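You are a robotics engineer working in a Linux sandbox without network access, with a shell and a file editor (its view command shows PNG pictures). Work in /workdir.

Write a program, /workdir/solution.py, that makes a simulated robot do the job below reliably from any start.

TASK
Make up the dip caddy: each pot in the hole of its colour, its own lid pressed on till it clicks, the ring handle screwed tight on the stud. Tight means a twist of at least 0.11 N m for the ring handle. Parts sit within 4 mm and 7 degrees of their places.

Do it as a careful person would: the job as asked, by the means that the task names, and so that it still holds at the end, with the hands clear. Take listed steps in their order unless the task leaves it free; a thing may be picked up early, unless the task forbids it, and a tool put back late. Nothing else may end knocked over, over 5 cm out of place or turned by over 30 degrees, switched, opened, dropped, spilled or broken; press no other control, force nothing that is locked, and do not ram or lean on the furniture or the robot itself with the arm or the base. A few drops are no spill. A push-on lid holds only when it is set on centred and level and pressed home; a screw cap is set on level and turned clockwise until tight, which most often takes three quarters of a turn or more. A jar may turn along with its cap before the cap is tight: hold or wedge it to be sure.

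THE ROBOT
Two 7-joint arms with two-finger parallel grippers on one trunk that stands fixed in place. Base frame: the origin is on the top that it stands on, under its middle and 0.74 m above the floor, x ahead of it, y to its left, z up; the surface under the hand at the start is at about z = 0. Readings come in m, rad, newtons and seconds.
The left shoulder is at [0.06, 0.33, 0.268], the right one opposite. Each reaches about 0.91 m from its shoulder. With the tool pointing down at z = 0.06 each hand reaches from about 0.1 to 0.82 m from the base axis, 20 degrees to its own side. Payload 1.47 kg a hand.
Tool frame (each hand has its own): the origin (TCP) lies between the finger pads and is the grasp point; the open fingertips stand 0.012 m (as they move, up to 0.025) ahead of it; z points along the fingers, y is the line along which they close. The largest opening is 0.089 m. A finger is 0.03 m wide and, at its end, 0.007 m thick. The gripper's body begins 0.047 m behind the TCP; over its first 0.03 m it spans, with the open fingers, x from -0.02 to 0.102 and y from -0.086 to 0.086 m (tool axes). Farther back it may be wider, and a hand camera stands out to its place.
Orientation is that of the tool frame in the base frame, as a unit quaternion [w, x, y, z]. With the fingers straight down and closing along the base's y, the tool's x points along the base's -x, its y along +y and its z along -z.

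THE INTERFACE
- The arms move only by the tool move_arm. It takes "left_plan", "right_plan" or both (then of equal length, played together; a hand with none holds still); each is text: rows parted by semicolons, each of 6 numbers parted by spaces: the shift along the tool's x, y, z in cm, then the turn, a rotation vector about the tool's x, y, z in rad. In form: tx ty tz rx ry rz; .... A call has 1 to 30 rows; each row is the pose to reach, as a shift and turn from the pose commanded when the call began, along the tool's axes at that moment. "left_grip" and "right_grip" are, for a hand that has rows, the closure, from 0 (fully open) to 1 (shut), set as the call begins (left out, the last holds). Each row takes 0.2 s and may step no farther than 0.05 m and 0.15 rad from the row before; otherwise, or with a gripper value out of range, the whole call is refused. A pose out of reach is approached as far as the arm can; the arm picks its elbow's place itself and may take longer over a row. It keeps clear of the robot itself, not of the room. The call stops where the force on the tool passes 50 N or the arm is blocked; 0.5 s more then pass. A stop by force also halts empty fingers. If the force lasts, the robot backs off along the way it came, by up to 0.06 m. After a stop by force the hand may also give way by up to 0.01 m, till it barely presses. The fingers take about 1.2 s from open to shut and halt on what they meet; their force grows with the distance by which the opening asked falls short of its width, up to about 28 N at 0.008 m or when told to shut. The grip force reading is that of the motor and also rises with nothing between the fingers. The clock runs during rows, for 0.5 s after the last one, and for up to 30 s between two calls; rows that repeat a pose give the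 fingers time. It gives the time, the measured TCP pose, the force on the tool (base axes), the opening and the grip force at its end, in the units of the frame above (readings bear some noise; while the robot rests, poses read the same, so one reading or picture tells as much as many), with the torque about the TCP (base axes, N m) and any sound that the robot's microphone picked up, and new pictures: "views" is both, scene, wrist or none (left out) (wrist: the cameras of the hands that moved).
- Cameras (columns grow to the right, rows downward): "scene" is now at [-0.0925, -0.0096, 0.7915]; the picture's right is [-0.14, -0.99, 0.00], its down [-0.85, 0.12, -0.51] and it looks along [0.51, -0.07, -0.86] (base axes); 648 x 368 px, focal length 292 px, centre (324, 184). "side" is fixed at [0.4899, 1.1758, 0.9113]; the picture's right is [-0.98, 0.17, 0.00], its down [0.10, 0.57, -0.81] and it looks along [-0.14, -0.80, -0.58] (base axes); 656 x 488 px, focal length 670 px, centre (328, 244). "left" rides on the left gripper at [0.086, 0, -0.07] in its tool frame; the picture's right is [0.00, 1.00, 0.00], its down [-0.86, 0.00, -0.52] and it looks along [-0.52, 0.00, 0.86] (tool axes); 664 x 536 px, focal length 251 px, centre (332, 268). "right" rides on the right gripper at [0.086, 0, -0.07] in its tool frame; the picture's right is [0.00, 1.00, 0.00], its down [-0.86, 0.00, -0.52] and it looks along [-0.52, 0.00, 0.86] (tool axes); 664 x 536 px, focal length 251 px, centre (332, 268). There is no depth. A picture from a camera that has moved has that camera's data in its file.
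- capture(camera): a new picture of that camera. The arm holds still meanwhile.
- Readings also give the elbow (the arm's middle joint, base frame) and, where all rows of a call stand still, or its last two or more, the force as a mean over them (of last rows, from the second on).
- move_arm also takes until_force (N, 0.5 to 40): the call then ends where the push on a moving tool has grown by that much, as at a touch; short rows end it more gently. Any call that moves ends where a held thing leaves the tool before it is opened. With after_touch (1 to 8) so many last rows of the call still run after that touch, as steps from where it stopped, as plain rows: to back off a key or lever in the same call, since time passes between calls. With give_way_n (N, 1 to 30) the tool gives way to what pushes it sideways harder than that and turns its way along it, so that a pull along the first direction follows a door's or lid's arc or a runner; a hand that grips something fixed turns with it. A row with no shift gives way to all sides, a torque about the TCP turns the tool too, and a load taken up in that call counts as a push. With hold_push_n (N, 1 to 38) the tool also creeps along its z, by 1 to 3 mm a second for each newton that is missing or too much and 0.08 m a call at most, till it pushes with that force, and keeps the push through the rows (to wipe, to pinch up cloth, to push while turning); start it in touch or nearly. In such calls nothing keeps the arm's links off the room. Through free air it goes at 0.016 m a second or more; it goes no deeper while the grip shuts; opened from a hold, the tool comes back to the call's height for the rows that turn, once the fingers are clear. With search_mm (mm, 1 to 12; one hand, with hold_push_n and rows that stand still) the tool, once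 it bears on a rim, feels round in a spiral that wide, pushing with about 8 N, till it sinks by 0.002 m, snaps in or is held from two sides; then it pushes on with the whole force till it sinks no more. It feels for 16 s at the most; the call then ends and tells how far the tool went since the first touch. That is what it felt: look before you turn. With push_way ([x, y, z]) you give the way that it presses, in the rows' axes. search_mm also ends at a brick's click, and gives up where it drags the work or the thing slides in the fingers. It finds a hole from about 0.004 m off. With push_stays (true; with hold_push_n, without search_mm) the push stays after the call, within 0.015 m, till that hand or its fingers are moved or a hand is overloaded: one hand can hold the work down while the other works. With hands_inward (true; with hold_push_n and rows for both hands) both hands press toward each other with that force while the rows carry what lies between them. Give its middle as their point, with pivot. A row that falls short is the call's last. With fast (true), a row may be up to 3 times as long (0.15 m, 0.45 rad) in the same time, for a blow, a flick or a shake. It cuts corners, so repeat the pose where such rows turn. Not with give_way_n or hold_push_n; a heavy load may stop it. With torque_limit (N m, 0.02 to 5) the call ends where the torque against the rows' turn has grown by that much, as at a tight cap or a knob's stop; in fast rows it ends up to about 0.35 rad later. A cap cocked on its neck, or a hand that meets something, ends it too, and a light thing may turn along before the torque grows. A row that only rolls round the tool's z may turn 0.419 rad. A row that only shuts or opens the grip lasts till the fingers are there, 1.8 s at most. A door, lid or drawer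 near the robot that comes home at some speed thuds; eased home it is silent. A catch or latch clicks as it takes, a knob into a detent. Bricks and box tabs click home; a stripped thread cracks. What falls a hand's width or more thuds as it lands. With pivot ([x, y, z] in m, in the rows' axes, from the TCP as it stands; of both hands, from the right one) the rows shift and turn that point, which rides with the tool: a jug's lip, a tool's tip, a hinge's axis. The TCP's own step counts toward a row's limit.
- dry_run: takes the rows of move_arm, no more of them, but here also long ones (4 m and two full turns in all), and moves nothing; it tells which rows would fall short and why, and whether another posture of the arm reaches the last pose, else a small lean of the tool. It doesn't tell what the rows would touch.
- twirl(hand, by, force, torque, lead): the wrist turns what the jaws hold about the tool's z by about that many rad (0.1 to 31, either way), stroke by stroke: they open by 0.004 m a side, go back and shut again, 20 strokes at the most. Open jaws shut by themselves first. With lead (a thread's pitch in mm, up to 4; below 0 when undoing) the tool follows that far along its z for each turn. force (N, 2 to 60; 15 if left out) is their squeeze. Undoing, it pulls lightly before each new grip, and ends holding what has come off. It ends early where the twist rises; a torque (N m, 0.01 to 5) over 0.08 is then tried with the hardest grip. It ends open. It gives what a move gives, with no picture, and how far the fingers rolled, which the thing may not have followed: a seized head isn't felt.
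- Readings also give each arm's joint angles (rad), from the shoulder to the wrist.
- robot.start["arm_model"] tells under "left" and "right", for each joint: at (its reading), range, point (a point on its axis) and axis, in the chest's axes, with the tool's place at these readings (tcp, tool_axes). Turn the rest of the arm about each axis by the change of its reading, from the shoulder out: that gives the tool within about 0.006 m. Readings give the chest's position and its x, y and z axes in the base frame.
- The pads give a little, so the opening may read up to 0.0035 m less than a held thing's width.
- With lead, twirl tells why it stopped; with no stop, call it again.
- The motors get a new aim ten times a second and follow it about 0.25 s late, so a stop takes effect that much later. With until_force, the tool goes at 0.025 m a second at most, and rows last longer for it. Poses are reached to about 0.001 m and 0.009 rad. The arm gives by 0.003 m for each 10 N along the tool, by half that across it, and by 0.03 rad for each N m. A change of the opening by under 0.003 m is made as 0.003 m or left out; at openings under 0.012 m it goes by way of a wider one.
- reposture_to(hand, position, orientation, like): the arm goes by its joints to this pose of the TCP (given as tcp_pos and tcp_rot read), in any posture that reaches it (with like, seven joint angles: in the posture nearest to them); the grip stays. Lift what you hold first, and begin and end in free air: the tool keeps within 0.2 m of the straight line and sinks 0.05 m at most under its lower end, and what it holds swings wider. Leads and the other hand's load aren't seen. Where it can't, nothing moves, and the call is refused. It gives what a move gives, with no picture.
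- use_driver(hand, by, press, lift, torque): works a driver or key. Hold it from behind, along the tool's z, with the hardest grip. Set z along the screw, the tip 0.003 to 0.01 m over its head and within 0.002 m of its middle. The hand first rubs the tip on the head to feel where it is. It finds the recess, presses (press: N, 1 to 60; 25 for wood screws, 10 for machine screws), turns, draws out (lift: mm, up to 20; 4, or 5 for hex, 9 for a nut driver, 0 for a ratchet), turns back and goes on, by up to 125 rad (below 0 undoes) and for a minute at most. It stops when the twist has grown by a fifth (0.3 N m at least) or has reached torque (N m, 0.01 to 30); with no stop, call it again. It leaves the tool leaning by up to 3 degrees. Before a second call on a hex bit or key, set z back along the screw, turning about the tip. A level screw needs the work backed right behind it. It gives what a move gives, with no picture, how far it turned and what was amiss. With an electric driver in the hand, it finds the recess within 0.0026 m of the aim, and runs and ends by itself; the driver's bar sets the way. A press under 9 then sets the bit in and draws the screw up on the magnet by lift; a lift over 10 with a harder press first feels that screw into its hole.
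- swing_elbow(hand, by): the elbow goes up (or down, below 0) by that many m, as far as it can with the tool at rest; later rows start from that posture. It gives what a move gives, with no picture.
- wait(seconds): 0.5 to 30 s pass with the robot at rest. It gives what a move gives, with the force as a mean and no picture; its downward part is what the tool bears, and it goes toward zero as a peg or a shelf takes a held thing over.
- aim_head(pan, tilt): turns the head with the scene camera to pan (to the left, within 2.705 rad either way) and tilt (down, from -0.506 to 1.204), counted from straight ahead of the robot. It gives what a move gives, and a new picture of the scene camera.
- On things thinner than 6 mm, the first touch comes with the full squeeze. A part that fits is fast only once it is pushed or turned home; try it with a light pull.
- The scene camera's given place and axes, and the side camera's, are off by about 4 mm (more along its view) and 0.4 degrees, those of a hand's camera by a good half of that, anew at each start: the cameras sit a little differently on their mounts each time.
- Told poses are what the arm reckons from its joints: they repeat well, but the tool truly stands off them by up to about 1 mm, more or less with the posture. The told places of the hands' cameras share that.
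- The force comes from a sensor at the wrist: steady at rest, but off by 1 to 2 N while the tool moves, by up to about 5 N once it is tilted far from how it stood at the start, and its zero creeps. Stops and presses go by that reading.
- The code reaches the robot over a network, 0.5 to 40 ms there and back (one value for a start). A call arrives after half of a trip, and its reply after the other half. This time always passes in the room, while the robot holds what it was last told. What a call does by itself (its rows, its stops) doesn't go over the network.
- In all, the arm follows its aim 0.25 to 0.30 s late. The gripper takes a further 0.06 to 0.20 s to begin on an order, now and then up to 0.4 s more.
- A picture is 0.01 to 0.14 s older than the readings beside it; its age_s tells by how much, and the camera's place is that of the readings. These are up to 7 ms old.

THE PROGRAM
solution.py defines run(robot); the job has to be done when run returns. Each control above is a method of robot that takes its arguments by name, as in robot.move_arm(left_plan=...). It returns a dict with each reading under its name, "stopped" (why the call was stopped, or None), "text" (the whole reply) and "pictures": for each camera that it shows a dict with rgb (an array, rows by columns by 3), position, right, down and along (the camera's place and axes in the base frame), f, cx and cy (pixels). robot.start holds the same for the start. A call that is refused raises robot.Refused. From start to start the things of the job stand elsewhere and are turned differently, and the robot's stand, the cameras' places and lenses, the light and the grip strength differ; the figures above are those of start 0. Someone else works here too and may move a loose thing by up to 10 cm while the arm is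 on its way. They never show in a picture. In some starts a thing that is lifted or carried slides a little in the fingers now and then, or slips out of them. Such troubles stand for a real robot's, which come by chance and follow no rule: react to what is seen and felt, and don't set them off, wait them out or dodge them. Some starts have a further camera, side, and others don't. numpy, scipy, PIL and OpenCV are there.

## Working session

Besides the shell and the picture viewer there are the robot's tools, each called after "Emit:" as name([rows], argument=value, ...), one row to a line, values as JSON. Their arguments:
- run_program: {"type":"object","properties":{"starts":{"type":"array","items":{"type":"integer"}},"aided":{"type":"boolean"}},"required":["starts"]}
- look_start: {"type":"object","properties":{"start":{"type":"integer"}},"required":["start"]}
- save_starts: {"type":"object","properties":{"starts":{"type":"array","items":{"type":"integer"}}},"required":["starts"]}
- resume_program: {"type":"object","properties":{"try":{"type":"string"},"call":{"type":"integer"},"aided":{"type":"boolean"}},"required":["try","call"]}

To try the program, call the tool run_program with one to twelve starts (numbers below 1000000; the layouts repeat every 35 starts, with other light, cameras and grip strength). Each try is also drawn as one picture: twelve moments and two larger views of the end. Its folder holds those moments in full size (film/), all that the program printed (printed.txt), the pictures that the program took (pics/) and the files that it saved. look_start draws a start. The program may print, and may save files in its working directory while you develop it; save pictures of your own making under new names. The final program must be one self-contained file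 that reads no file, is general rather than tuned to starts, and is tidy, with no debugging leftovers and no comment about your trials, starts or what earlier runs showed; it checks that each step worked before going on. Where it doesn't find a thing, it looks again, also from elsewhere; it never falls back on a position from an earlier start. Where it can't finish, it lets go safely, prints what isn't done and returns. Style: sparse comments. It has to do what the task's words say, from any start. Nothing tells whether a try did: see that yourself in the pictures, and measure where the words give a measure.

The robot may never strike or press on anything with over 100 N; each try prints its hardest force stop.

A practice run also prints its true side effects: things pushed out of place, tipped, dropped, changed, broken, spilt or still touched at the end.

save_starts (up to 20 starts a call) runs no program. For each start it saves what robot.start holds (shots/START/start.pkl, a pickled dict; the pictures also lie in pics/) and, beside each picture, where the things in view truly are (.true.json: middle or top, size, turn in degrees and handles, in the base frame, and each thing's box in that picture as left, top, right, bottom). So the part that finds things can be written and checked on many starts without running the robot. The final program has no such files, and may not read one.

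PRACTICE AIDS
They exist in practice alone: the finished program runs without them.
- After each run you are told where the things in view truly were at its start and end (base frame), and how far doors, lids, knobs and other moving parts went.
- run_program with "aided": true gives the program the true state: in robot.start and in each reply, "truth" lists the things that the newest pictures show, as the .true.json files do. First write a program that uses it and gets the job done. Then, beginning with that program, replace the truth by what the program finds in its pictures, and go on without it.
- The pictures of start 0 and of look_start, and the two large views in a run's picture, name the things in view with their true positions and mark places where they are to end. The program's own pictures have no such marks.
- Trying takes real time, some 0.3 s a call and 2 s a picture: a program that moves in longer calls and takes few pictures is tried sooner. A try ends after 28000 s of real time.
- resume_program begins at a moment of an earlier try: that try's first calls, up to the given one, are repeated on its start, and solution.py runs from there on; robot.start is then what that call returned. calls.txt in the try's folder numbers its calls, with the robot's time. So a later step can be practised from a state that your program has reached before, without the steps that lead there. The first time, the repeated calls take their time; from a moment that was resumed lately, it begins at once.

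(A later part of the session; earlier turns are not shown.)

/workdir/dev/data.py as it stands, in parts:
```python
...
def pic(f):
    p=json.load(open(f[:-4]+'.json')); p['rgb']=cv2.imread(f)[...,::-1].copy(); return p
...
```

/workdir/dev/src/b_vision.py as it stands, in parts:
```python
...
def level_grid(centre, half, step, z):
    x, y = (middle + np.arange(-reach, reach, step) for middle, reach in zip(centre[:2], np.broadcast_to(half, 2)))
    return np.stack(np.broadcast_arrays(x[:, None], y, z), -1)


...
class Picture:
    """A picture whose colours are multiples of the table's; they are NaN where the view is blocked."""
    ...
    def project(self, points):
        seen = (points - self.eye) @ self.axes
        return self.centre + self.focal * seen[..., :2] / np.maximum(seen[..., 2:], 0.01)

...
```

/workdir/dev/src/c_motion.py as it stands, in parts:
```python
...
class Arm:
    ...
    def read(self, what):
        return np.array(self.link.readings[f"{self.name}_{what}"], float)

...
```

```bash
cd /workdir && cat runs/052_start1024/printed.txt | head -60; ls runs/052_start1024; ls runs/052_start1024/pics | wc -l; ls runs/052_start1024/pics | head -40
```

```text
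156 s: the green pot is not below the hand
251 s: the green pot does not sit in its hole
324 s: the green pot is not below the hand
393 s: the green pot is not below the hand
461 s: the green pot is not below the hand
539 s: the green pot is not where it was
629 s: the brown pot is not below the hand
757 s: the white lid is not below the hand
810 s: the white lid is not below the hand
863 s: the white lid is not below the hand
913 s: the white lid is not below the hand
965 s: the white lid is not below the hand
1017 s: the white lid is not below the hand
1067 s: the white lid is not below the hand
1125 s: the white lid is not below the hand
1125 s: the white lid could not be taken
1185 s: the white lid is not below the hand
1235 s: the white lid is not below the hand
1290 s: the white lid is not below the hand
1344 s: the white lid is not below the hand
1395 s: the white lid is not below the hand
1447 s: the white lid is not below the hand
1501 s: the white lid is not below the hand
1551 s: the white lid is not below the hand
1551 s: the white lid could not be taken
1594 s: the green lid is not below the hand
1648 s: the green lid is not below the hand
1701 s: the green lid is not below the hand
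1770 s: the green lid is not on its pot
1838 s: the green lid is not below the hand
1896 s: the green lid is not below the hand
2044 s: the orange lid is nowhere to be seen
2084 s: the orange lid is nowhere to be seen
2119 s: the brown lid is not on its pot
2322 s: the white lid is not below the hand
2375 s: the white lid is not below the hand
2428 s: the white lid is not below the hand
2482 s: the white lid is not below the hand
2535 s: the white lid is not below the hand
2584 s: the white lid is not below the hand
2640 s: the white lid is not below the hand
2696 s: the white lid is not below the hand
2696 s: the white lid could not be taken
2757 s: the white lid is not below the hand
2812 s: the white lid is not below the hand
2865 s: the white lid is not below the hand
2915 s: the white lid is not below the hand
2969 s: the white lid is not below the hand
3021 s: the white lid is not below the hand
3072 s: the white lid is not below the hand
solution.py:722: RuntimeWarning: divide by zero encountered in scalar divide
  options.append((sum(weights[seen] for seen in group) / 4 ** misses, odds[best], part, best))
3123 s: the white lid is not below the hand
3123 s: the white lid could not be taken
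3199 s: the orange lid did not come down on the table
3202 s: the orange lid did not come down on the table
3205 s: the orange lid did not come down on the table
3208 s: the orange lid did not come down on the table
3211 s: the orange lid did not come down on the table
3214 s: the orange lid did not come down on the table
calls.txt
film
film.png
pics
printed.txt
solution.py
1190
000_left.json
000_left.png
000_right.json
000_right.png
000_scene.json
000_scene.png
000_side.json
000_side.png
008_left.json
008_left.png
012_left.json
012_left.png
015_left.json
015_left.png
018_left.json
018_left.png
026_right.json
026_right.png
029_right.json
029_right.png
033_right.json
033_right.png
036_right.json
036_right.png
039_scene.json
039_scene.png
040_scene.json
040_scene.png
045_right.json
045_right.png
048_right.json
048_right.png
052_right.json
052_right.png
060_left.json
060_left.png
064_left.json
064_left.png
067_left.json
067_left.png
```

View /workdir/runs/052_start1024/film.png

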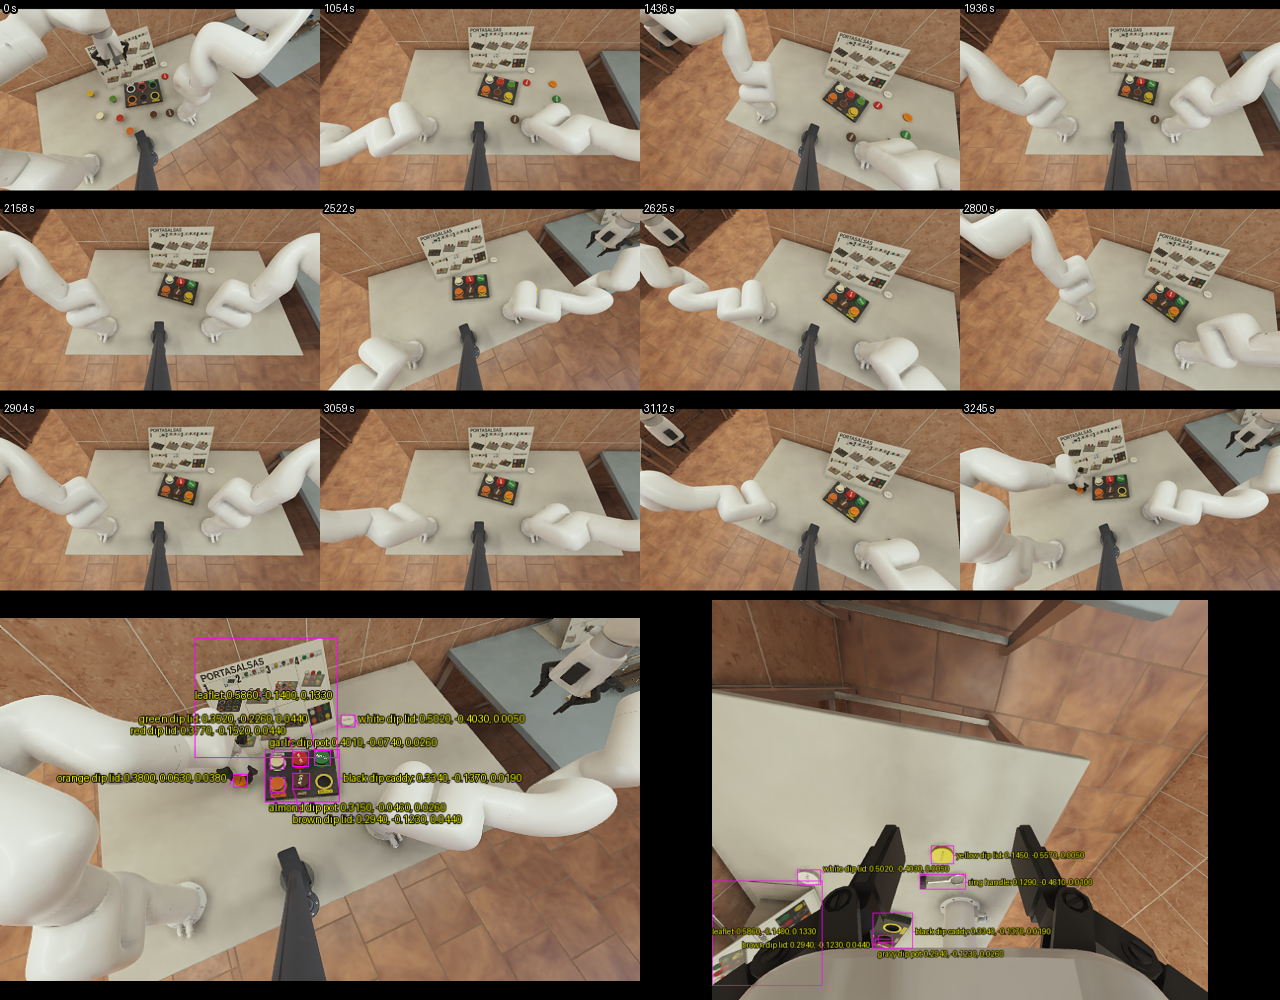

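```bash
cd /workdir && grep -n "capture" runs/052_start1024/calls.txt | head -60; cat dev/vis.py; cat /tmp/k4.py /tmp/k5.py 2>/dev/null | head -120
```

```text
7:7 9.9 s capture
10:10 12.2 s capture
13:13 14.7 s capture
16:16 17.0 s capture
22:22 26.1 s capture
25:25 28.4 s capture
28:28 30.7 s capture
31:31 33.2 s capture
35:35 36.9 s capture
39:39 46.1 s capture
42:42 49.9 s capture
45:45 53.6 s capture
51:51 69.0 s capture
54:54 72.7 s capture
57:57 76.4 s capture
62:62 96.2 s capture
68:68 108.2 s capture
72:72 116.0 s capture
76:76 119.7 s capture
82:82 130.9 s capture
86:86 138.2 s capture
95:95 156.4 s capture
101:101 170.2 s capture
104:104 173.1 s capture
107:107 176.4 s capture
110:110 179.1 s capture
115:115 188.0 s capture
118:118 190.7 s capture
121:121 194.1 s capture
124:124 196.8 s capture
128:128 201.6 s capture
133:133 230.7 s capture
139:139 243.1 s capture
143:143 250.7 s capture
150:150 268.7 s capture
153:153 271.0 s capture
156:156 273.3 s capture
159:159 275.8 s capture
165:165 285.3 s capture
168:168 287.8 s capture
171:171 290.2 s capture
174:174 292.6 s capture
178:178 296.0 s capture
182:182 323.6 s capture
187:187 337.1 s capture
190:190 339.4 s capture
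193:193 341.8 s capture
196:196 344.1 s capture
202:202 353.0 s capture
205:205 355.3 s capture
208:208 357.6 s capture
211:211 360.0 s capture
215:215 364.4 s capture
219:219 392.8 s capture
224:224 405.6 s capture
227:227 408.5 s capture
230:230 411.0 s capture
233:233 413.6 s capture
238:238 421.5 s capture
241:241 424.1 s capture
import sys,warnings; sys.path.insert(0,'/workdir/dev')
from data import *
for _p in ('a_scene','b_vision','c_motion'): exec(compile(open(f'/workdir/dev/src/{_p}.py').read(),_p,'exec'))
def tpose(m):
    t=m['truth']['black dip caddy']; return np.r_[t['centre'][:2],np.radians(t['yaw']+90)]
def hand(m):
    c=m['camera']; r=m['readings']; return np.array(r[c+'_tcp_pos']),Rot.from_quat(np.roll(r[c+'_tcp_rot'],-1)).as_matrix(),r[c+'_width']
def show(p,outs=(),scale=1):
    im=cv2.resize((np.nan_to_num(p.rgb,nan=.2)*170).clip(0,255).astype(np.uint8),None,fx=scale,fy=scale,interpolation=cv2.INTER_CUBIC)[...,::-1].copy()
    for o in outs:
        for u in p.project(o[:,:3]):
            if abs(u).max()<3000: cv2.circle(im,(int((u[0]+.5)*scale*8-4),int((u[1]+.5)*scale*8-4)),6,(255,0,255),-1,cv2.LINE_AA,3)
    return im
def load(m,mount=np.zeros(6)):
    p=Picture(m['camera'],pic(m['file']),mount)
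    if m['camera']=='scene': return p
    P,R,w=hand(m); return p.without(P+hand_solids(w)@R.T)
def tfoot(m,name=None):
    part=name or m['part']; t=m['truth'][tn(part)]; k=part.split()[-1]; c=np.array(t['centre'],float)
    if k!='handle': return c-UP*(POT_H if k=='pot' else LID_H)/2
    if t['tilt']>45:
        ax=unit(np.radians(t['yaw']-90))*np.cos(HANDLE_DROOP)-UP*np.sin(HANDLE_DROOP); return c-.063*ax+UP*(.0158-.0177)
    return c-.063*UP
def crop(p,outs,centre,half=45,scale=3):
    u=p.project(centre); im=cv2.copyMakeBorder(show(p,outs,scale),600,600,600,600,0); x,y=(u*scale).clip(-300,2300).astype(int)+600; h=half*scale
    return cv2.resize(im[y-h:y+h,x-h:x+h],(2*h,2*h))
def sheet(ims,cols,out='/workdir/dev/m.jpg'):
    ims=list(ims)+[ims[0]*0]*(-len(ims)%cols); cv2.imwrite(out,np.vstack([np.hstack(ims[i:i+cols]) for i in range(0,len(ims),cols)]),[cv2.IMWRITE_JPEG_QUALITY,88])
import pickle,time
np.set_printoptions(suppress=True,linewidth=160)
MOUNTS=pickle.load(open('/workdir/dev/mounts.pkl','rb'))
def cal(m): return load(m,MOUNTS.get((m['file'].split('/pics')[0],m['camera']),np.zeros(6)))
import ast
def mounts(d):
    l=[l for l in open(d+'/log.txt') if 'mounts' in l][-1]; return {k:np.array(v)/1e3 for k,v in ast.literal_eval(l.split('mounts')[1].strip()).items()}
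def at(d,clock):
    M=metas(d); m=min(M,key=lambda m:abs(m['readings']['clock']-clock)); return m,load(m,mounts(d)[m['camera']])
exec(open('/workdir/dev/vis.py').read())
import re
k0=int(sys.argv[1]); out=[]; done=set()
runs=[]
for d in NEW[::-1]:
    n=d.split('start')[1]
    if n not in done and os.path.exists(d+'/log.txt') and open(d+'/log.txt').readline().startswith('STOCK'): done.add(n); runs.append(d)
for d in runs[k0::2]:
    try: M=metas(d)
    except Exception: continue
    L=open(d+'/log.txt').read().splitlines()
    n=int(re.search(r'pics (\d+)',L[0])[1]); vec=lambda k:np.array(re.search(k+r' \[([^\]]*)\]',L[0])[1].split(),float)
    mo={k:np.array(v)/1e3 for k,v in ast.literal_eval(L[14].split('mounts')[1].strip()).items()}
    clock=float(L[0].split()[1]); M=[m for m in M if m['readings']['clock']<=clock+.6][-n:]
    sc=Scene(); sc.caddy=vec('caddy'); sc.leaflet=vec('leaflet'); ey=Eyes(None,sc)
    P=[load(m,mo[m['camera']]) for m in M]
    ey.read_collars(P); holes=ast.literal_eval(L[14].split('holes')[1].split('mounts')[0].strip())
    hok=all(np.allclose(sc.holes[c],holes[c]) for c in COLOURS)
    S=[s for p in P for s in ey.sightings(p)]
    found=identify(S,sc.parts); res={}
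    for part in sc.parts:
        f=tfoot(M[-1],str(part)); own=[s.odds[part.colour] for s in S if s.part.kind==part.kind and np.linalg.norm(s.part.foot-f)<.015]
        res[str(part)]=(np.linalg.norm(found[part].part.foot-f) if part in found else 9, sorted(own)[::-1])
    left=[s for s in S if not any(s.picture.covers(f.part.solid(),s.landmark) for f in found.values())]
    out.append(dict(d=d,hok=hok,res=res,left=[(s.part.kind,s.part.foot,s.odds,s.picture.pixel_size(s.part.foot),bool(sc.on_caddy(s.part.foot))) for s in left]))
    pickle.dump(out,open(f'/tmp/s{k0}.pkl','wb'))
import pickle,numpy as np
np.set_printoptions(suppress=True,linewidth=160)
O=pickle.load(open('/tmp/s0.pkl','rb'))+pickle.load(open('/tmp/s1.pkl','rb'))
print(len(O),'holes bad',[o['d'][-16:] for o in O if not o['hok']])
for name in O[0]['res']:
    err=np.array([o['res'][name][0] for o in O]); best=np.array([(o['res'][name][1]+[-99])[0] for o in O]); cnt=np.array([sum(v>0 for v in o['res'][name][1]) for o in O])
    _,c,k=name.split()
    fl=np.array([max([l[2][c] for l in o['left'] if l[0]==k and not l[4]]+[-30]) for o in O]); fc=np.array([max([l[2][c] for l in o['left'] if l[0]==k and l[4]]+[-30]) for o in O])
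    print(f'{name:16}','bad',[o['d'][-14:] for o,e in zip(O,err) if e>.01],'best',np.sort(best)[[0,1,5,len(O)//2]].round(1),'n',np.sort(cnt)[[0,1,5,len(O)//2]],'false table',np.sort(fl)[[len(O)//2,-5,-2,-1]].round(1),'caddy',np.sort(fc)[[len(O)//2,-5,-1]].round(1))
print()
for o in O[:40]:
    for l in o['left']:
        if l[0]=='pot' and l[2]['brown']>0.3: print(o['d'][-13:],l[1].round(3),round(l[2]['brown'],1),round(l[3]*1e3,2),l[4])
```

```bash
cd /workdir && ls runs/052_start1024/pics/*.png | head -60 | xargs -n1 basename | tr '\n' ' '; cat dev/data.py; cat > /tmp/b1.py <<'E'
import cv2,glob,numpy as np,sys
fs=sorted(glob.glob('/workdir/runs/052_start1024/pics/*.png'),key=lambda f:int(f.split('/')[-1].split('_')[0]))
sel=fs[4:8]+fs[8:12]+fs[14:15]+fs[17:18]+fs[20:21]+fs[26:27]
print([f.split('/')[-1] for f in sel])
ims=[cv2.resize(cv2.imread(f),(498,402)) for f in sel]
cv2.imwrite('/workdir/dev/m.jpg',np.vstack([np.hstack(ims[i:i+4]) for i in range(0,12,4)]))
E
python3 /tmp/b1.py
```

```text
000_left.png 000_right.png 000_scene.png 000_side.png 008_left.png 012_left.png 015_left.png 018_left.png 026_right.png 029_right.png 033_right.png 036_right.png 039_scene.png 040_scene.png 045_right.png 048_right.png 052_right.png 060_left.png 064_left.png 067_left.png 073_left.png 081_left.png 086_left.png 090_left.png 097_left.png 1001_right.png 1004_right.png 1007_right.png 1010_right.png 1013_scene.png 1014_scene.png 1018_right.png 1023_right.png 1029_right.png 102_left.png 1035_right.png 1047_right.png 1053_left.png 1056_left.png 1059_left.png 1062_left.png 1068_right.png 1071_right.png 1074_right.png 1077_right.png 1080_scene.png 1081_scene.png 1085_right.png 1092_left.png 1095_left.png 1098_left.png 1101_left.png 1107_right.png 1110_right.png 1113_right.png 1116_right.png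 1119_scene.png 1120_scene.png 1124_right.png 1130_left.png import json, glob, os, numpy as np, cv2
from scipy.spatial.transform import Rotation as Rot
def pic(f):
    p=json.load(open(f[:-4]+'.json')); p['rgb']=cv2.imread(f)[...,::-1].copy(); return p
def metas(d):
    M=[json.loads(l) for l in open(d+'/meta.jsonl')]
    files=sorted((f for f in glob.glob(d+'/pics/*.png') if not os.path.basename(f).startswith('000')),key=lambda f:int(os.path.basename(f).split('_')[0]))
    k=0
    for m in M:
        c=m['camera']
        while True:
            f=files[k]; k+=1
            if not f.endswith(c+'.png'): continue
            if c=='scene': break
            R=Rot.from_quat(np.roll(m['readings'][c+'_tcp_rot'],-1)).as_matrix()
            if np.linalg.norm(np.array(json.load(open(f[:-4]+'.json'))['position'])-m['readings'][c+'_tcp_pos']-R@[.086,0,-.07])<.008: break
        m['file']=f; m['tag']=m['tag'].replace('reach_for','grab')
    return M
RUNS=sorted(glob.glob('/workdir/runs/01[1-4]_*')); NEW=sorted(d for d in glob.glob('/workdir/runs/0[2-9]*_*') if os.path.exists(d+'/states'))
if __name__=='__main__':
    import collections
    for d in RUNS:
        m=metas(d); print(os.path.basename(d),len(m),end='; ')
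    print(collections.Counter((x['tag'],x['held']) for x in m)); print(json.load(open(m[0]['file'][:-4]+'.json'))); print(m[20]['truth']['ring handle'])
N=dict(zip('white red green orange brown yellow'.split(),'garlic hot herb almond gravy mustard'.split()))
def tn(p):
    _,c,k=str(p).split(); return 'ring handle' if k=='handle' else f'{c} dip lid' if k=='lid' else f'{N[c]} dip pot'
['008_left.png', '012_left.png', '015_left.png', '018_left.png', '026_right.png', '029_right.png', '033_right.png', '036_right.png', '045_right.png', '060_left.png', '073_left.png', '113_right.png']
```

View /workdir/dev/m.jpg

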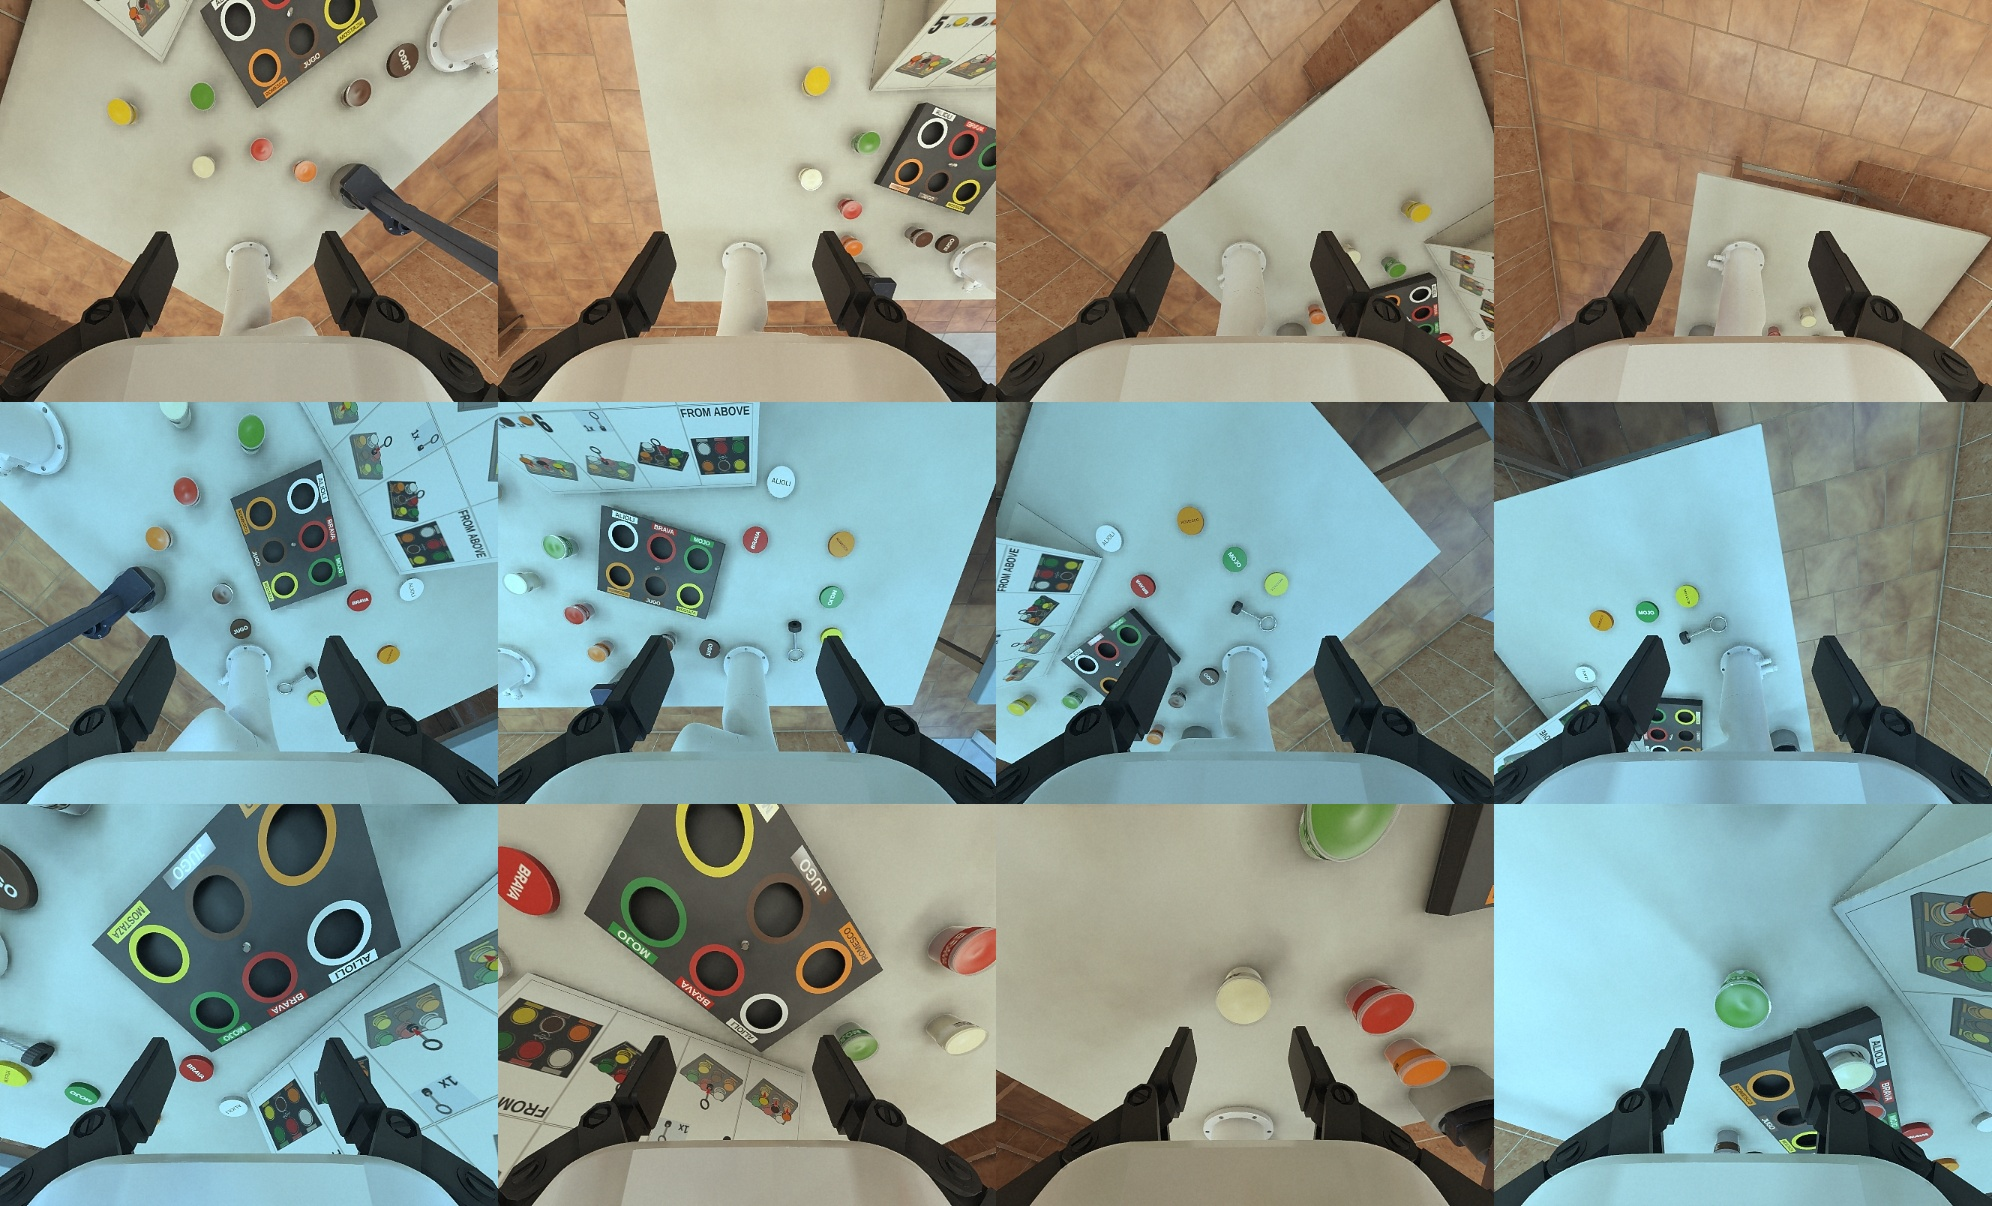

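```bash
cd /workdir && cat > /tmp/b2.py <<'E'
exec(open('/workdir/dev/vis.py').read())
d='/workdir/runs/052_start1024'
fs=sorted(glob.glob(d+'/pics/*right.png'),key=lambda f:int(f.split('/')[-1].split('_')[0]))
for f in fs[:14]+fs[14::25]:
    data=pic(f); p=Picture('right',data,np.zeros(6))
    g=level_grid((0.28,-0.1),(0.25,0.45),0.01,0); uv=p.project(g).reshape(-1,2); ok=(uv[:,0]>0)&(uv[:,0]<663)&(uv[:,1]>0)&(uv[:,1]<300)
    c=data['rgb'][uv[ok,1].astype(int),uv[ok,0].astype(int)].astype(float)
    print(os.path.basename(f),(254/p.ceiling).round(),ok.sum(),np.median(c,0) if ok.sum() else None, (np.median(c,0)/np.median(c,0).mean()).round(2) if ok.sum() else None, {k:v for k,v in data.items() if k not in('rgb','position','right','down','along')} if f==fs[0] else '')
E
python3 /tmp/b2.py; ls shots | wc -l; ls -d runs/*_start* | wc -l; du -sh runs; df -h /workdir | tail -1
```

```text
000_right.png [123. 129. 118.] 1596 [137.5 184.  193. ] [0.8  1.07 1.13] {'f': 250.6, 'cx': 332.0, 'cy': 268.0, 'age_s': 0.064}
026_right.png [132. 132. 113.] 2878 [140. 191. 202.] [0.79 1.08 1.14] 
029_right.png [118. 120. 110.] 2801 [148. 200. 211.] [0.79 1.07 1.13] 
033_right.png [118. 124. 113.] 1279 [139. 191. 201.] [0.79 1.08 1.14] 
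036_right.png [131. 135. 119.] 291 [142. 193. 205.] [0.79 1.07 1.14] 
045_right.png [177. 173. 160.] 1189 [125. 163. 164.] [0.83 1.08 1.09] 
048_right.png [177. 173. 160.] 914 [114. 112. 102.] [1.04 1.02 0.93] 
052_right.png [125. 126. 107.] 1382 [126. 166. 167.] [0.82 1.08 1.09] 
113_right.png [177. 173. 160.] 747 [148. 198. 209.] [0.8  1.07 1.13] 
136_right.png [137. 136. 114.] 2587 [156. 213. 227.] [0.79 1.07 1.14] 
139_right.png [119. 126. 114.] 892 [153. 209. 220.] [0.79 1.08 1.13] 
143_right.png [129. 133. 119.] 120 [156.  212.5 225. ] [0.79 1.07 1.14] 
146_right.png [130. 136. 120.] 0 None None 
156_right.png [177. 173. 160.] 707 [148. 202. 214.] [0.79 1.07 1.14] 
163_right.png [177. 173. 160.] 826 [130.  145.5 140.5] [0.94 1.05 1.01] 
362_right.png [177. 173. 160.] 825 [132. 175. 185.] [0.8  1.07 1.13] 
589_right.png [137. 135. 113.] 2600 [157. 215. 231.] [0.78 1.07 1.15] 
779_right.png [142. 142. 121.] 2875 [157. 215. 228.] [0.78 1.08 1.14] 
965_right.png [133. 134. 114.] 2481 [142. 195. 208.] [0.78 1.07 1.14] 
1147_right.png [118. 120. 110.] 2880 [152. 207. 220.] [0.79 1.07 1.14] 
1379_right.png [119. 127. 113.] 2884 [153. 210. 225.] [0.78 1.07 1.15] 
1606_right.png [123. 128. 117.] 1273 [149. 204. 216.] [0.79 1.08 1.14] 
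1794_right.png [122. 129. 117.] 1096 [153. 209. 222.] [0.79 1.07 1.14] 
1981_right.png [130. 134. 120.] 125 [156. 215. 229.] [0.78 1.08 1.14] 
175
194
6.6G	runs
/dev/vda        252G  9.0G   73G  12% /
```

```bash
cd /workdir && cat > /tmp/b3.py <<'E'
exec(open('/workdir/dev/vis.py').read())
seen={}
for d in sorted(glob.glob('/workdir/runs/*_start*'))+sorted(glob.glob('/workdir/shots/*')):
    n=d.split('start')[-1] if 'runs' in d else d.split('/')[-1]
    for cam in ('left','right','scene'):
        fs=glob.glob(d+f'/pics/000_{cam}.png')
        if not fs or (n,cam) in seen: continue
        data=pic(fs[0]); p=Picture(cam,data,np.zeros(6))
        g=level_grid((0.28,0),(0.25,0.4),0.01,0); uv=p.project(g).reshape(-1,2); ok=(uv[:,0]>0)&(uv[:,0]<data['rgb'].shape[1]-1)&(uv[:,1]>0)&(uv[:,1]<(300 if cam!='scene' else 367))
        c=data['rgb'][uv[ok,1].astype(int),uv[ok,0].astype(int)].astype(float)
        c=c[c.mean(1)>np.percentile(c.mean(1),30)]
        m=np.median(c,0); seen[n,cam]=(m,254/p.ceiling,ok.sum())
pickle.dump(seen,open('/tmp/casts.pkl','wb'))
for cam in ('left','right','scene'):
    K=[k for k in seen if k[1]==cam]; H=np.array([seen[k][0]/seen[k][0].mean() for k in K]); B=np.array([seen[k][0].mean() for k in K])
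    print(cam,len(K),'hue pct',np.percentile(H,[0,2,10,50,90,98,100],axis=0).round(2).tolist(),'bright',np.percentile(B,[0,2,50,98,100]).round())
    e=np.abs(H-[1.04,1.02,0.94]).max(1)
    for i in np.argsort(-e)[:10]: print('  ',K[i],seen[K[i]][0],H[i].round(2),'est',seen[K[i]][1].round(),seen[K[i]][2])
E
python3 /tmp/b3.py
```

```text
left 227 hue pct [[0.94, 1.0, 0.85], [0.99, 1.01, 0.88], [1.0, 1.01, 0.91], [1.04, 1.02, 0.94], [1.07, 1.03, 0.97], [1.1, 1.04, 0.99], [1.13, 1.05, 1.01]] bright [137. 153. 184. 221. 255.]
   ('149', 'left') [176. 194. 189.] [0.94 1.04 1.01] est [174. 191. 185.] 2481
   ('11', 'left') [155. 140. 117.] [1.13 1.02 0.85] est [157. 142. 120.] 2590
   ('126', 'left') [182. 164. 143.] [1.12 1.01 0.88] est [201. 192. 171.] 973
   ('2037', 'left') [182. 165. 144.] [1.11 1.01 0.88] est [184. 168. 146.] 1222
   ('10', 'left') [217. 197. 172.] [1.11 1.01 0.88] est [217. 198. 173.] 1222
   ('30', 'left') [200. 208. 206.] [0.98 1.02 1.01] est [200. 208. 206.] 2577
   ('106', 'left') [154. 161. 158.] [0.98 1.02 1.  ] est [157. 164. 161.] 1849
   ('122', 'left') [185. 173. 148.] [1.1  1.03 0.88] est [212. 205. 181.] 366
   ('157', 'left') [174. 162. 140.] [1.1  1.02 0.88] est [181. 169. 148.] 1313
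   ('123', 'left') [255. 255. 254.] [1. 1. 1.] est [256. 256. 256.] 860
right 227 hue pct [[0.8, 1.0, 0.87], [0.99, 1.01, 0.88], [1.01, 1.01, 0.9], [1.04, 1.02, 0.93], [1.08, 1.03, 0.97], [1.1, 1.04, 0.99], [1.11, 1.07, 1.13]] bright [135. 144. 183. 226. 250.]
   ('1024', 'right') [140. 189. 199.] [0.8  1.07 1.13] est [123. 129. 118.] 996
   ('54', 'right') [151. 138. 119.] [1.11 1.01 0.88] est [180. 170. 151.] 441
   ('129', 'right') [184.  169.5 145. ] [1.11 1.02 0.87] est [214. 205. 181.] 377
   ('21', 'right') [188. 200. 191.] [0.97 1.04 0.99] est [189. 202. 195.] 2072
   ('1010', 'right') [165. 152. 131.] [1.1  1.02 0.88] est [194. 191. 179.] 861
   ('170', 'right') [162. 150. 129.] [1.1  1.02 0.88] est [194. 190. 174.] 836
   ('2063', 'right') [170. 157. 136.] [1.1  1.02 0.88] est [208. 199. 181.] 489
   ('14', 'right') [184. 195. 185.] [0.98 1.04 0.98] est [186. 196. 186.] 1807
   ('116', 'right') [201. 185. 163.] [1.1  1.01 0.89] est [201. 184. 163.] 2762
   ('161', 'right') [161. 169. 161.] [0.98 1.03 0.98] est [162. 171. 163.] 1371
scene 227 hue pct [[0.96, 0.98, 0.84], [1.0, 1.0, 0.88], [1.02, 1.01, 0.9], [1.05, 1.02, 0.93], [1.09, 1.03, 0.96], [1.11, 1.04, 0.99], [1.17, 1.04, 1.01]] bright [134. 139. 166. 199. 255.]
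   ('1017', 'scene') [187. 159. 134.] [1.17 0.99 0.84] est [218. 192. 172.] 4000
   ('126', 'scene') [159. 139. 117.] [1.15 1.   0.85] est [212. 193. 176.] 4000
   ('2068', 'scene') [171. 148. 133.] [1.13 0.98 0.88] est [194. 172. 158.] 4000
   ('1034', 'scene') [163. 177. 172.] [0.96 1.04 1.01] est [149. 157. 151.] 4000
   ('2072', 'scene') [159. 172. 165.] [0.96 1.04 1.  ] est [158. 169. 163.] 4000
   ('2049', 'scene') [170. 155. 133.] [1.11 1.02 0.87] est [173. 158. 136.] 4000
   ('2017', 'scene') [184. 173. 145.] [1.1  1.03 0.87] est [191. 179. 152.] 4000
   ('2060', 'scene') [239. 216. 189.] [1.11 1.01 0.88] est [247. 224. 199.] 4000
   ('170', 'scene') [189. 170. 151.] [1.11 1.   0.89] est [197. 178. 160.] 4000
   ('148', 'scene') [141. 144. 145.] [0.98 1.   1.01] est [147. 149. 152.] 4000
```

```bash
cd /workdir && grep -n "Picture(" dev/src/*.py dev/*.py | head; cat dev/src/z_log.py | head -90; grep -n "def set_on_table" -A18 dev/src/d_job.py; grep -n "def withdraw" -A45 dev/src/d_job.py
```

```text
dev/src/b_vision.py:536:        return Picture(camera, self.link.call("capture", camera=camera)["pictures"][camera], self.mounts[camera])
dev/final_v1.py:664:        return Picture(camera, self.link.call("capture", camera=camera)["pictures"][camera], self.mounts[camera])
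dev/final_v2.py:735:        return Picture(camera, self.link.call("capture", camera=camera)["pictures"][camera], self.mounts[camera])
dev/final_v3.py:739:        return Picture(camera, self.link.call("capture", camera=camera)["pictures"][camera], self.mounts[camera])
dev/vis.py:15:    p=Picture(m['camera'],pic(m['file']),mount)


import json, inspect
NAMES = dict(zip(COLOURS, "garlic hot herb almond gravy mustard".split()))
TRUTH = {}
def true_name(part):
    return "ring handle" if part.kind == "handle" else f"{part.colour} dip lid" if part.kind == "lid" else f"{NAMES[part.colour]} dip pot"
def true_foot(part):
    t = TRUTH.get(true_name(part))
    if t is None: return None
    c = np.array(t["centre"], float)
    if part.kind != "handle":
        return c - part.axis * part.height / 2
    if t["tilt"] > 45:
        ax = unit(np.radians(t["yaw"] - 90)) * np.cos(HANDLE_DROOP) - UP * np.sin(HANDLE_DROOP)
        return c - 0.063 * ax + UP * (0.0158 - 0.0177)
    return c - 0.063 * UP
def _err(part, foot):
    f = true_foot(part)
    return "" if f is None or foot is None else f"err {((foot - f) * 1e3).round(1)} tilt {TRUTH[true_name(part)]['tilt']}"
_call3 = Link.call
def _call4(self, control, **a):
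    r = _call3(self, control, **a)
    if control == "capture":
        seen = {t["name"]: t for t in r.get("truth") or []}
        TRUTH.update(seen)
        st = inspect.stack()
        names = [f.function for f in st]
        part = next((f.frame.f_locals[k] for f in st for k in ("part", "pot", "lid", "handle") if isinstance(f.frame.f_locals.get(k), Part)), None)
        arm = next((f.frame.f_locals["arm"] for f in st if "arm" in f.frame.f_locals), None) if a["camera"] != "scene" else None
        with open("meta.jsonl", "a") as f:
            f.write(json.dumps(dict(camera=a["camera"], tag=next(n for n in names if hasattr(Job, n) and n != "call").replace("view_caddy", "calibrate").replace("watch_caddy", "aim"), part=str(arm.load if arm and arm.load else part), held=bool(arm and arm.load), truth=TRUTH, seen=list(seen),
                readings={k: v for k, v in self.readings.items() if k.startswith(("left_", "right_", "clock"))})) + "\n")
    return r
Link.call = _call4
_look = Eyes.look
def _look2(self, arm):
    before = arm.load and arm.load_foot
    p = _look(self, arm)
    if arm.load: dbg(f"   load {arm.load} moved {((arm.load_foot - before) * 1e3).round(1)}", _err(arm.load, arm.position + arm.axes @ arm.load_foot))
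    return p
Eyes.look = _look2
_find = Eyes.find
def _find2(self, part, picture):
    before = part.foot
    ok = _find(self, part, picture)
    dbg(f"   find {part} {ok}", part.foot.round(4) if ok else "", f"moved {((part.foot - before) * 1e3).round(1)}" if ok and before is not None else "", _err(part, part.foot) if ok else "")
    return ok
Eyes.find = _find2
_stock = Eyes.take_stock
def _stock2(self, pictures):
    _stock(self, pictures)
    dbg(f"STOCK {self.link.readings['clock']:.0f} pics {len(pictures)} caddy {self.scene.caddy.round(4)} leaflet {None if self.scene.leaflet is None else self.scene.leaflet.round(3)} missing {[str(p) for p in self.scene.parts if p.foot is None]}")
    for p in self.scene.parts: dbg("     ", p, None if p.foot is None else p.foot.round(4), _err(p, p.foot))
    dbg("      holes", {k: tuple(map(float, v)) for k, v in self.scene.holes.items()}, "mounts", {k: (v * 1e3).round(1).tolist() for k, v in self.mounts.items()})
Eyes.take_stock = _stock2
_check = Eyes.check_caddy
def _check2(self, picture):
    a = self.anchor
    ok = _check(self, picture)
    if not ok: dbg("   WARN caddy gone?")
    if a is not self.anchor: dbg("   WARN anchor moved", ((self.anchor - a) * 1e3).round(1))
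    t = TRUTH.get("black dip caddy")
    dbg("   caddy", ((self.scene.caddy - self.anchor) * 1e3).round(1), "" if t is None else f"err {((self.scene.caddy[:2] - t['centre'][:2]) * 1e3).round(1)}")
    return ok
Eyes.check_caddy = _check2
import pickle, os
_attempt = Job.attempt
def _attempt2(self, step, *parts):
    if parts:
        r, self.link.robot = self.link.robot, None
        v, self.viewpoints = self.viewpoints, None
        self.link.readings.pop("pictures", None)
        os.makedirs("states", exist_ok=True)
        def flat(o): return {k: x for k, x in vars(o).items() if k not in ("link", "scene")}
        sc = self.scene
        pickle.dump(dict(parts=[vars(p) for p in sc.parts], scene={k: getattr(sc, k) for k in ("caddy", "holes", "leaflet")}, eyes=flat(self.eyes),
                         arms=[{k: x for k, x in flat(a).items() if k != "load"} for a in self.arms]),
                    open(f"states/{self.link.readings['clock']:06.1f}_{parts[0].colour}_{parts[0].kind}.pkl", "wb"))
        self.link.robot, self.viewpoints = r, v
    return _attempt(self, step, *parts)
Job.attempt = _attempt2
def restored(robot, file):
    job, s = Job(robot), pickle.load(open(file, "rb"))
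    for p, v in zip(job.scene.parts, s["parts"]): vars(p).update(v)
    vars(job.scene).update(s["scene"]); vars(job.eyes).update(s["eyes"])
    for a, v in zip(job.arms, s["arms"]): vars(a).update(v)
    return job
292:    def set_on_table(self, arm, targets):
293-        part = arm.load
294-        spot = self.carry(arm, targets)
295-        self.eyes.look(arm)
296-        heading = arm.state[3]
297-        state = state_for(spot, arm.load_foot, heading, arm.load_pitch)
298-        if not arm.lower(raised(state, -0.012), 2.5) or arm.position[2] > state[2] + 0.014:
299-            raise Trouble(f"{part} did not come down on the table")
300-        if part.kind == "handle" and not part.lying:
301-            part.yaw = heading + np.pi / 2
302-            self.let_go(arm, 0.075, 0.11)
303-        else:
304-            part.yaw = heading - arm.load_spin
305-            self.let_go(arm, max(arm.width + 0.014, 0.03))
306-        part.foot[2] = spot[2]
307-
308-    def fetch(self, part, target, through=None):
309-        """Takes a part for a place on the caddy, by way of the table where no arm can do it at once."""
310-        if part.failures > 1:
501:    def withdraw(self, afresh=False):
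502-        """Sets down what a hand still holds and lifts the hands clear."""
503-        for arm in sorted(self.arms, key=lambda arm: arm.parked):
504-            if arm.load is not None:
505-                self.set_on_table(arm, [(spot, None) for spot in self.free_spots(arm.position, self.scene.caddy, 0.06)])
506-            if arm.position[2] < 0.085:
507-                with contextlib.suppress(Blocked):
508-                    arm.slide(raised(arm.state, 0.1 - arm.position[2]))
509-            if afresh or arm.read("joint angles")[5] < 0:
510-                arm.reset()
511-
512-    def attempt(self, step, *parts):
513-        """Tries a step twice at most, and tells whether it worked."""
514-        for again in (False, True):
515-            try:
516-                self.withdraw(afresh=again)
517-                step(*parts)
518-                return True
519-            except (Trouble, ValueError, cv2.error) as trouble:
520-                self.note(trouble)
521-                for part in parts:
522-                    part.failures += 1
523-        return False
524-
525-    def work_through(self, step, parts):
526-        for part in parts * 3:
527-            if not part.done:
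528-                self.attempt(step, part)
529-
530-    def run(self):
531-        scene = self.scene
532-        if self.attempt(self.get_bearings) or self.attempt(self.get_bearings):
533-            self.work_through(self.seat_pot, list(scene.pots.values()))
534-            self.work_through(self.close_pot, [scene.lids[pot.colour] for pot in scene.pots.values() if pot.done])
535-            self.work_through(self.mount_handle, [scene.handle])
536-        for arm in self.arms:
537-            self.attempt(arm.park)
538-        left = [str(part) for part in scene.parts if not part.done]
539-        print("Not done: " + ", ".join(left) if left else "The caddy is made up.")
540-
541-
542-def run(robot):
543-    Job(robot).run()
```

Emit:
save_starts(starts=[4000,4001,4002,4003,4004,4005,4006,4007,4008,4009,4010,4011,4012,4013,4014,4015,4016,4017,4018,4019])

```text
shots/4000: start.pkl, pics/000_scene.true.json, pics/000_right.true.json, pics/000_left.true.json, pics/000_side.true.json
shots/4001: start.pkl, pics/000_scene.true.json, pics/000_right.true.json, pics/000_left.true.json
shots/4002: start.pkl, pics/000_scene.true.json, pics/000_right.true.json, pics/000_left.true.json, pics/000_side.true.json
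shots/4003: start.pkl, pics/000_scene.true.json, pics/000_right.true.json, pics/000_left.true.json, pics/000_side.true.json
shots/4004: start.pkl, pics/000_scene.true.json, pics/000_right.true.json, pics/000_left.true.json, pics/000_side.true.json
shots/4005: start.pkl, pics/000_scene.true.json, pics/000_right.true.json, pics/000_left.true.json
shots/4006: start.pkl, pics/000_scene.true.json, pics/000_right.true.json, pics/000_left.true.json
shots/4007: start.pkl, pics/000_scene.true.json, pics/000_right.true.json, pics/000_left.true.json, pics/000_side.true.json
shots/4008: start.pkl, pics/000_scene.true.json, pics/000_right.true.json, pics/000_left.true.json
shots/4009: start.pkl, pics/000_scene.true.json, pics/000_right.true.json, pics/000_left.true.json
shots/4010: start.pkl, pics/000_scene.true.json, pics/000_right.true.json, pics/000_left.true.json, pics/000_side.true.json
shots/4011: start.pkl, pics/000_scene.true.json, pics/000_right.true.json, pics/000_left.true.json, pics/000_side.true.json
shots/4012: start.pkl, pics/000_scene.true.json, pics/000_right.true.json, pics/000_left.true.json, pics/000_side.true.json
shots/4013: start.pkl, pics/000_scene.true.json, pics/000_right.true.json, pics/000_left.true.json
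shots/4014: start.pkl, pics/000_scene.true.json, pics/000_right.true.json, pics/000_left.true.json
shots/4015: start.pkl, pics/000_scene.true.json, pics/000_right.true.json, pics/000_left.true.json
shots/4016: start.pkl, pics/000_scene.true.json, pics/000_right.true.json, pics/000_left.true.json, pics/000_side.true.json
shots/4017: start.pkl, pics/000_scene.true.json, pics/000_right.true.json, pics/000_left.true.json
shots/4018: start.pkl, pics/000_scene.true.json, pics/000_right.true.json, pics/000_left.true.json, pics/000_side.true.json
shots/4019: start.pkl, pics/000_scene.true.json, pics/000_right.true.json, pics/000_left.true.json, pics/000_side.true.json
```

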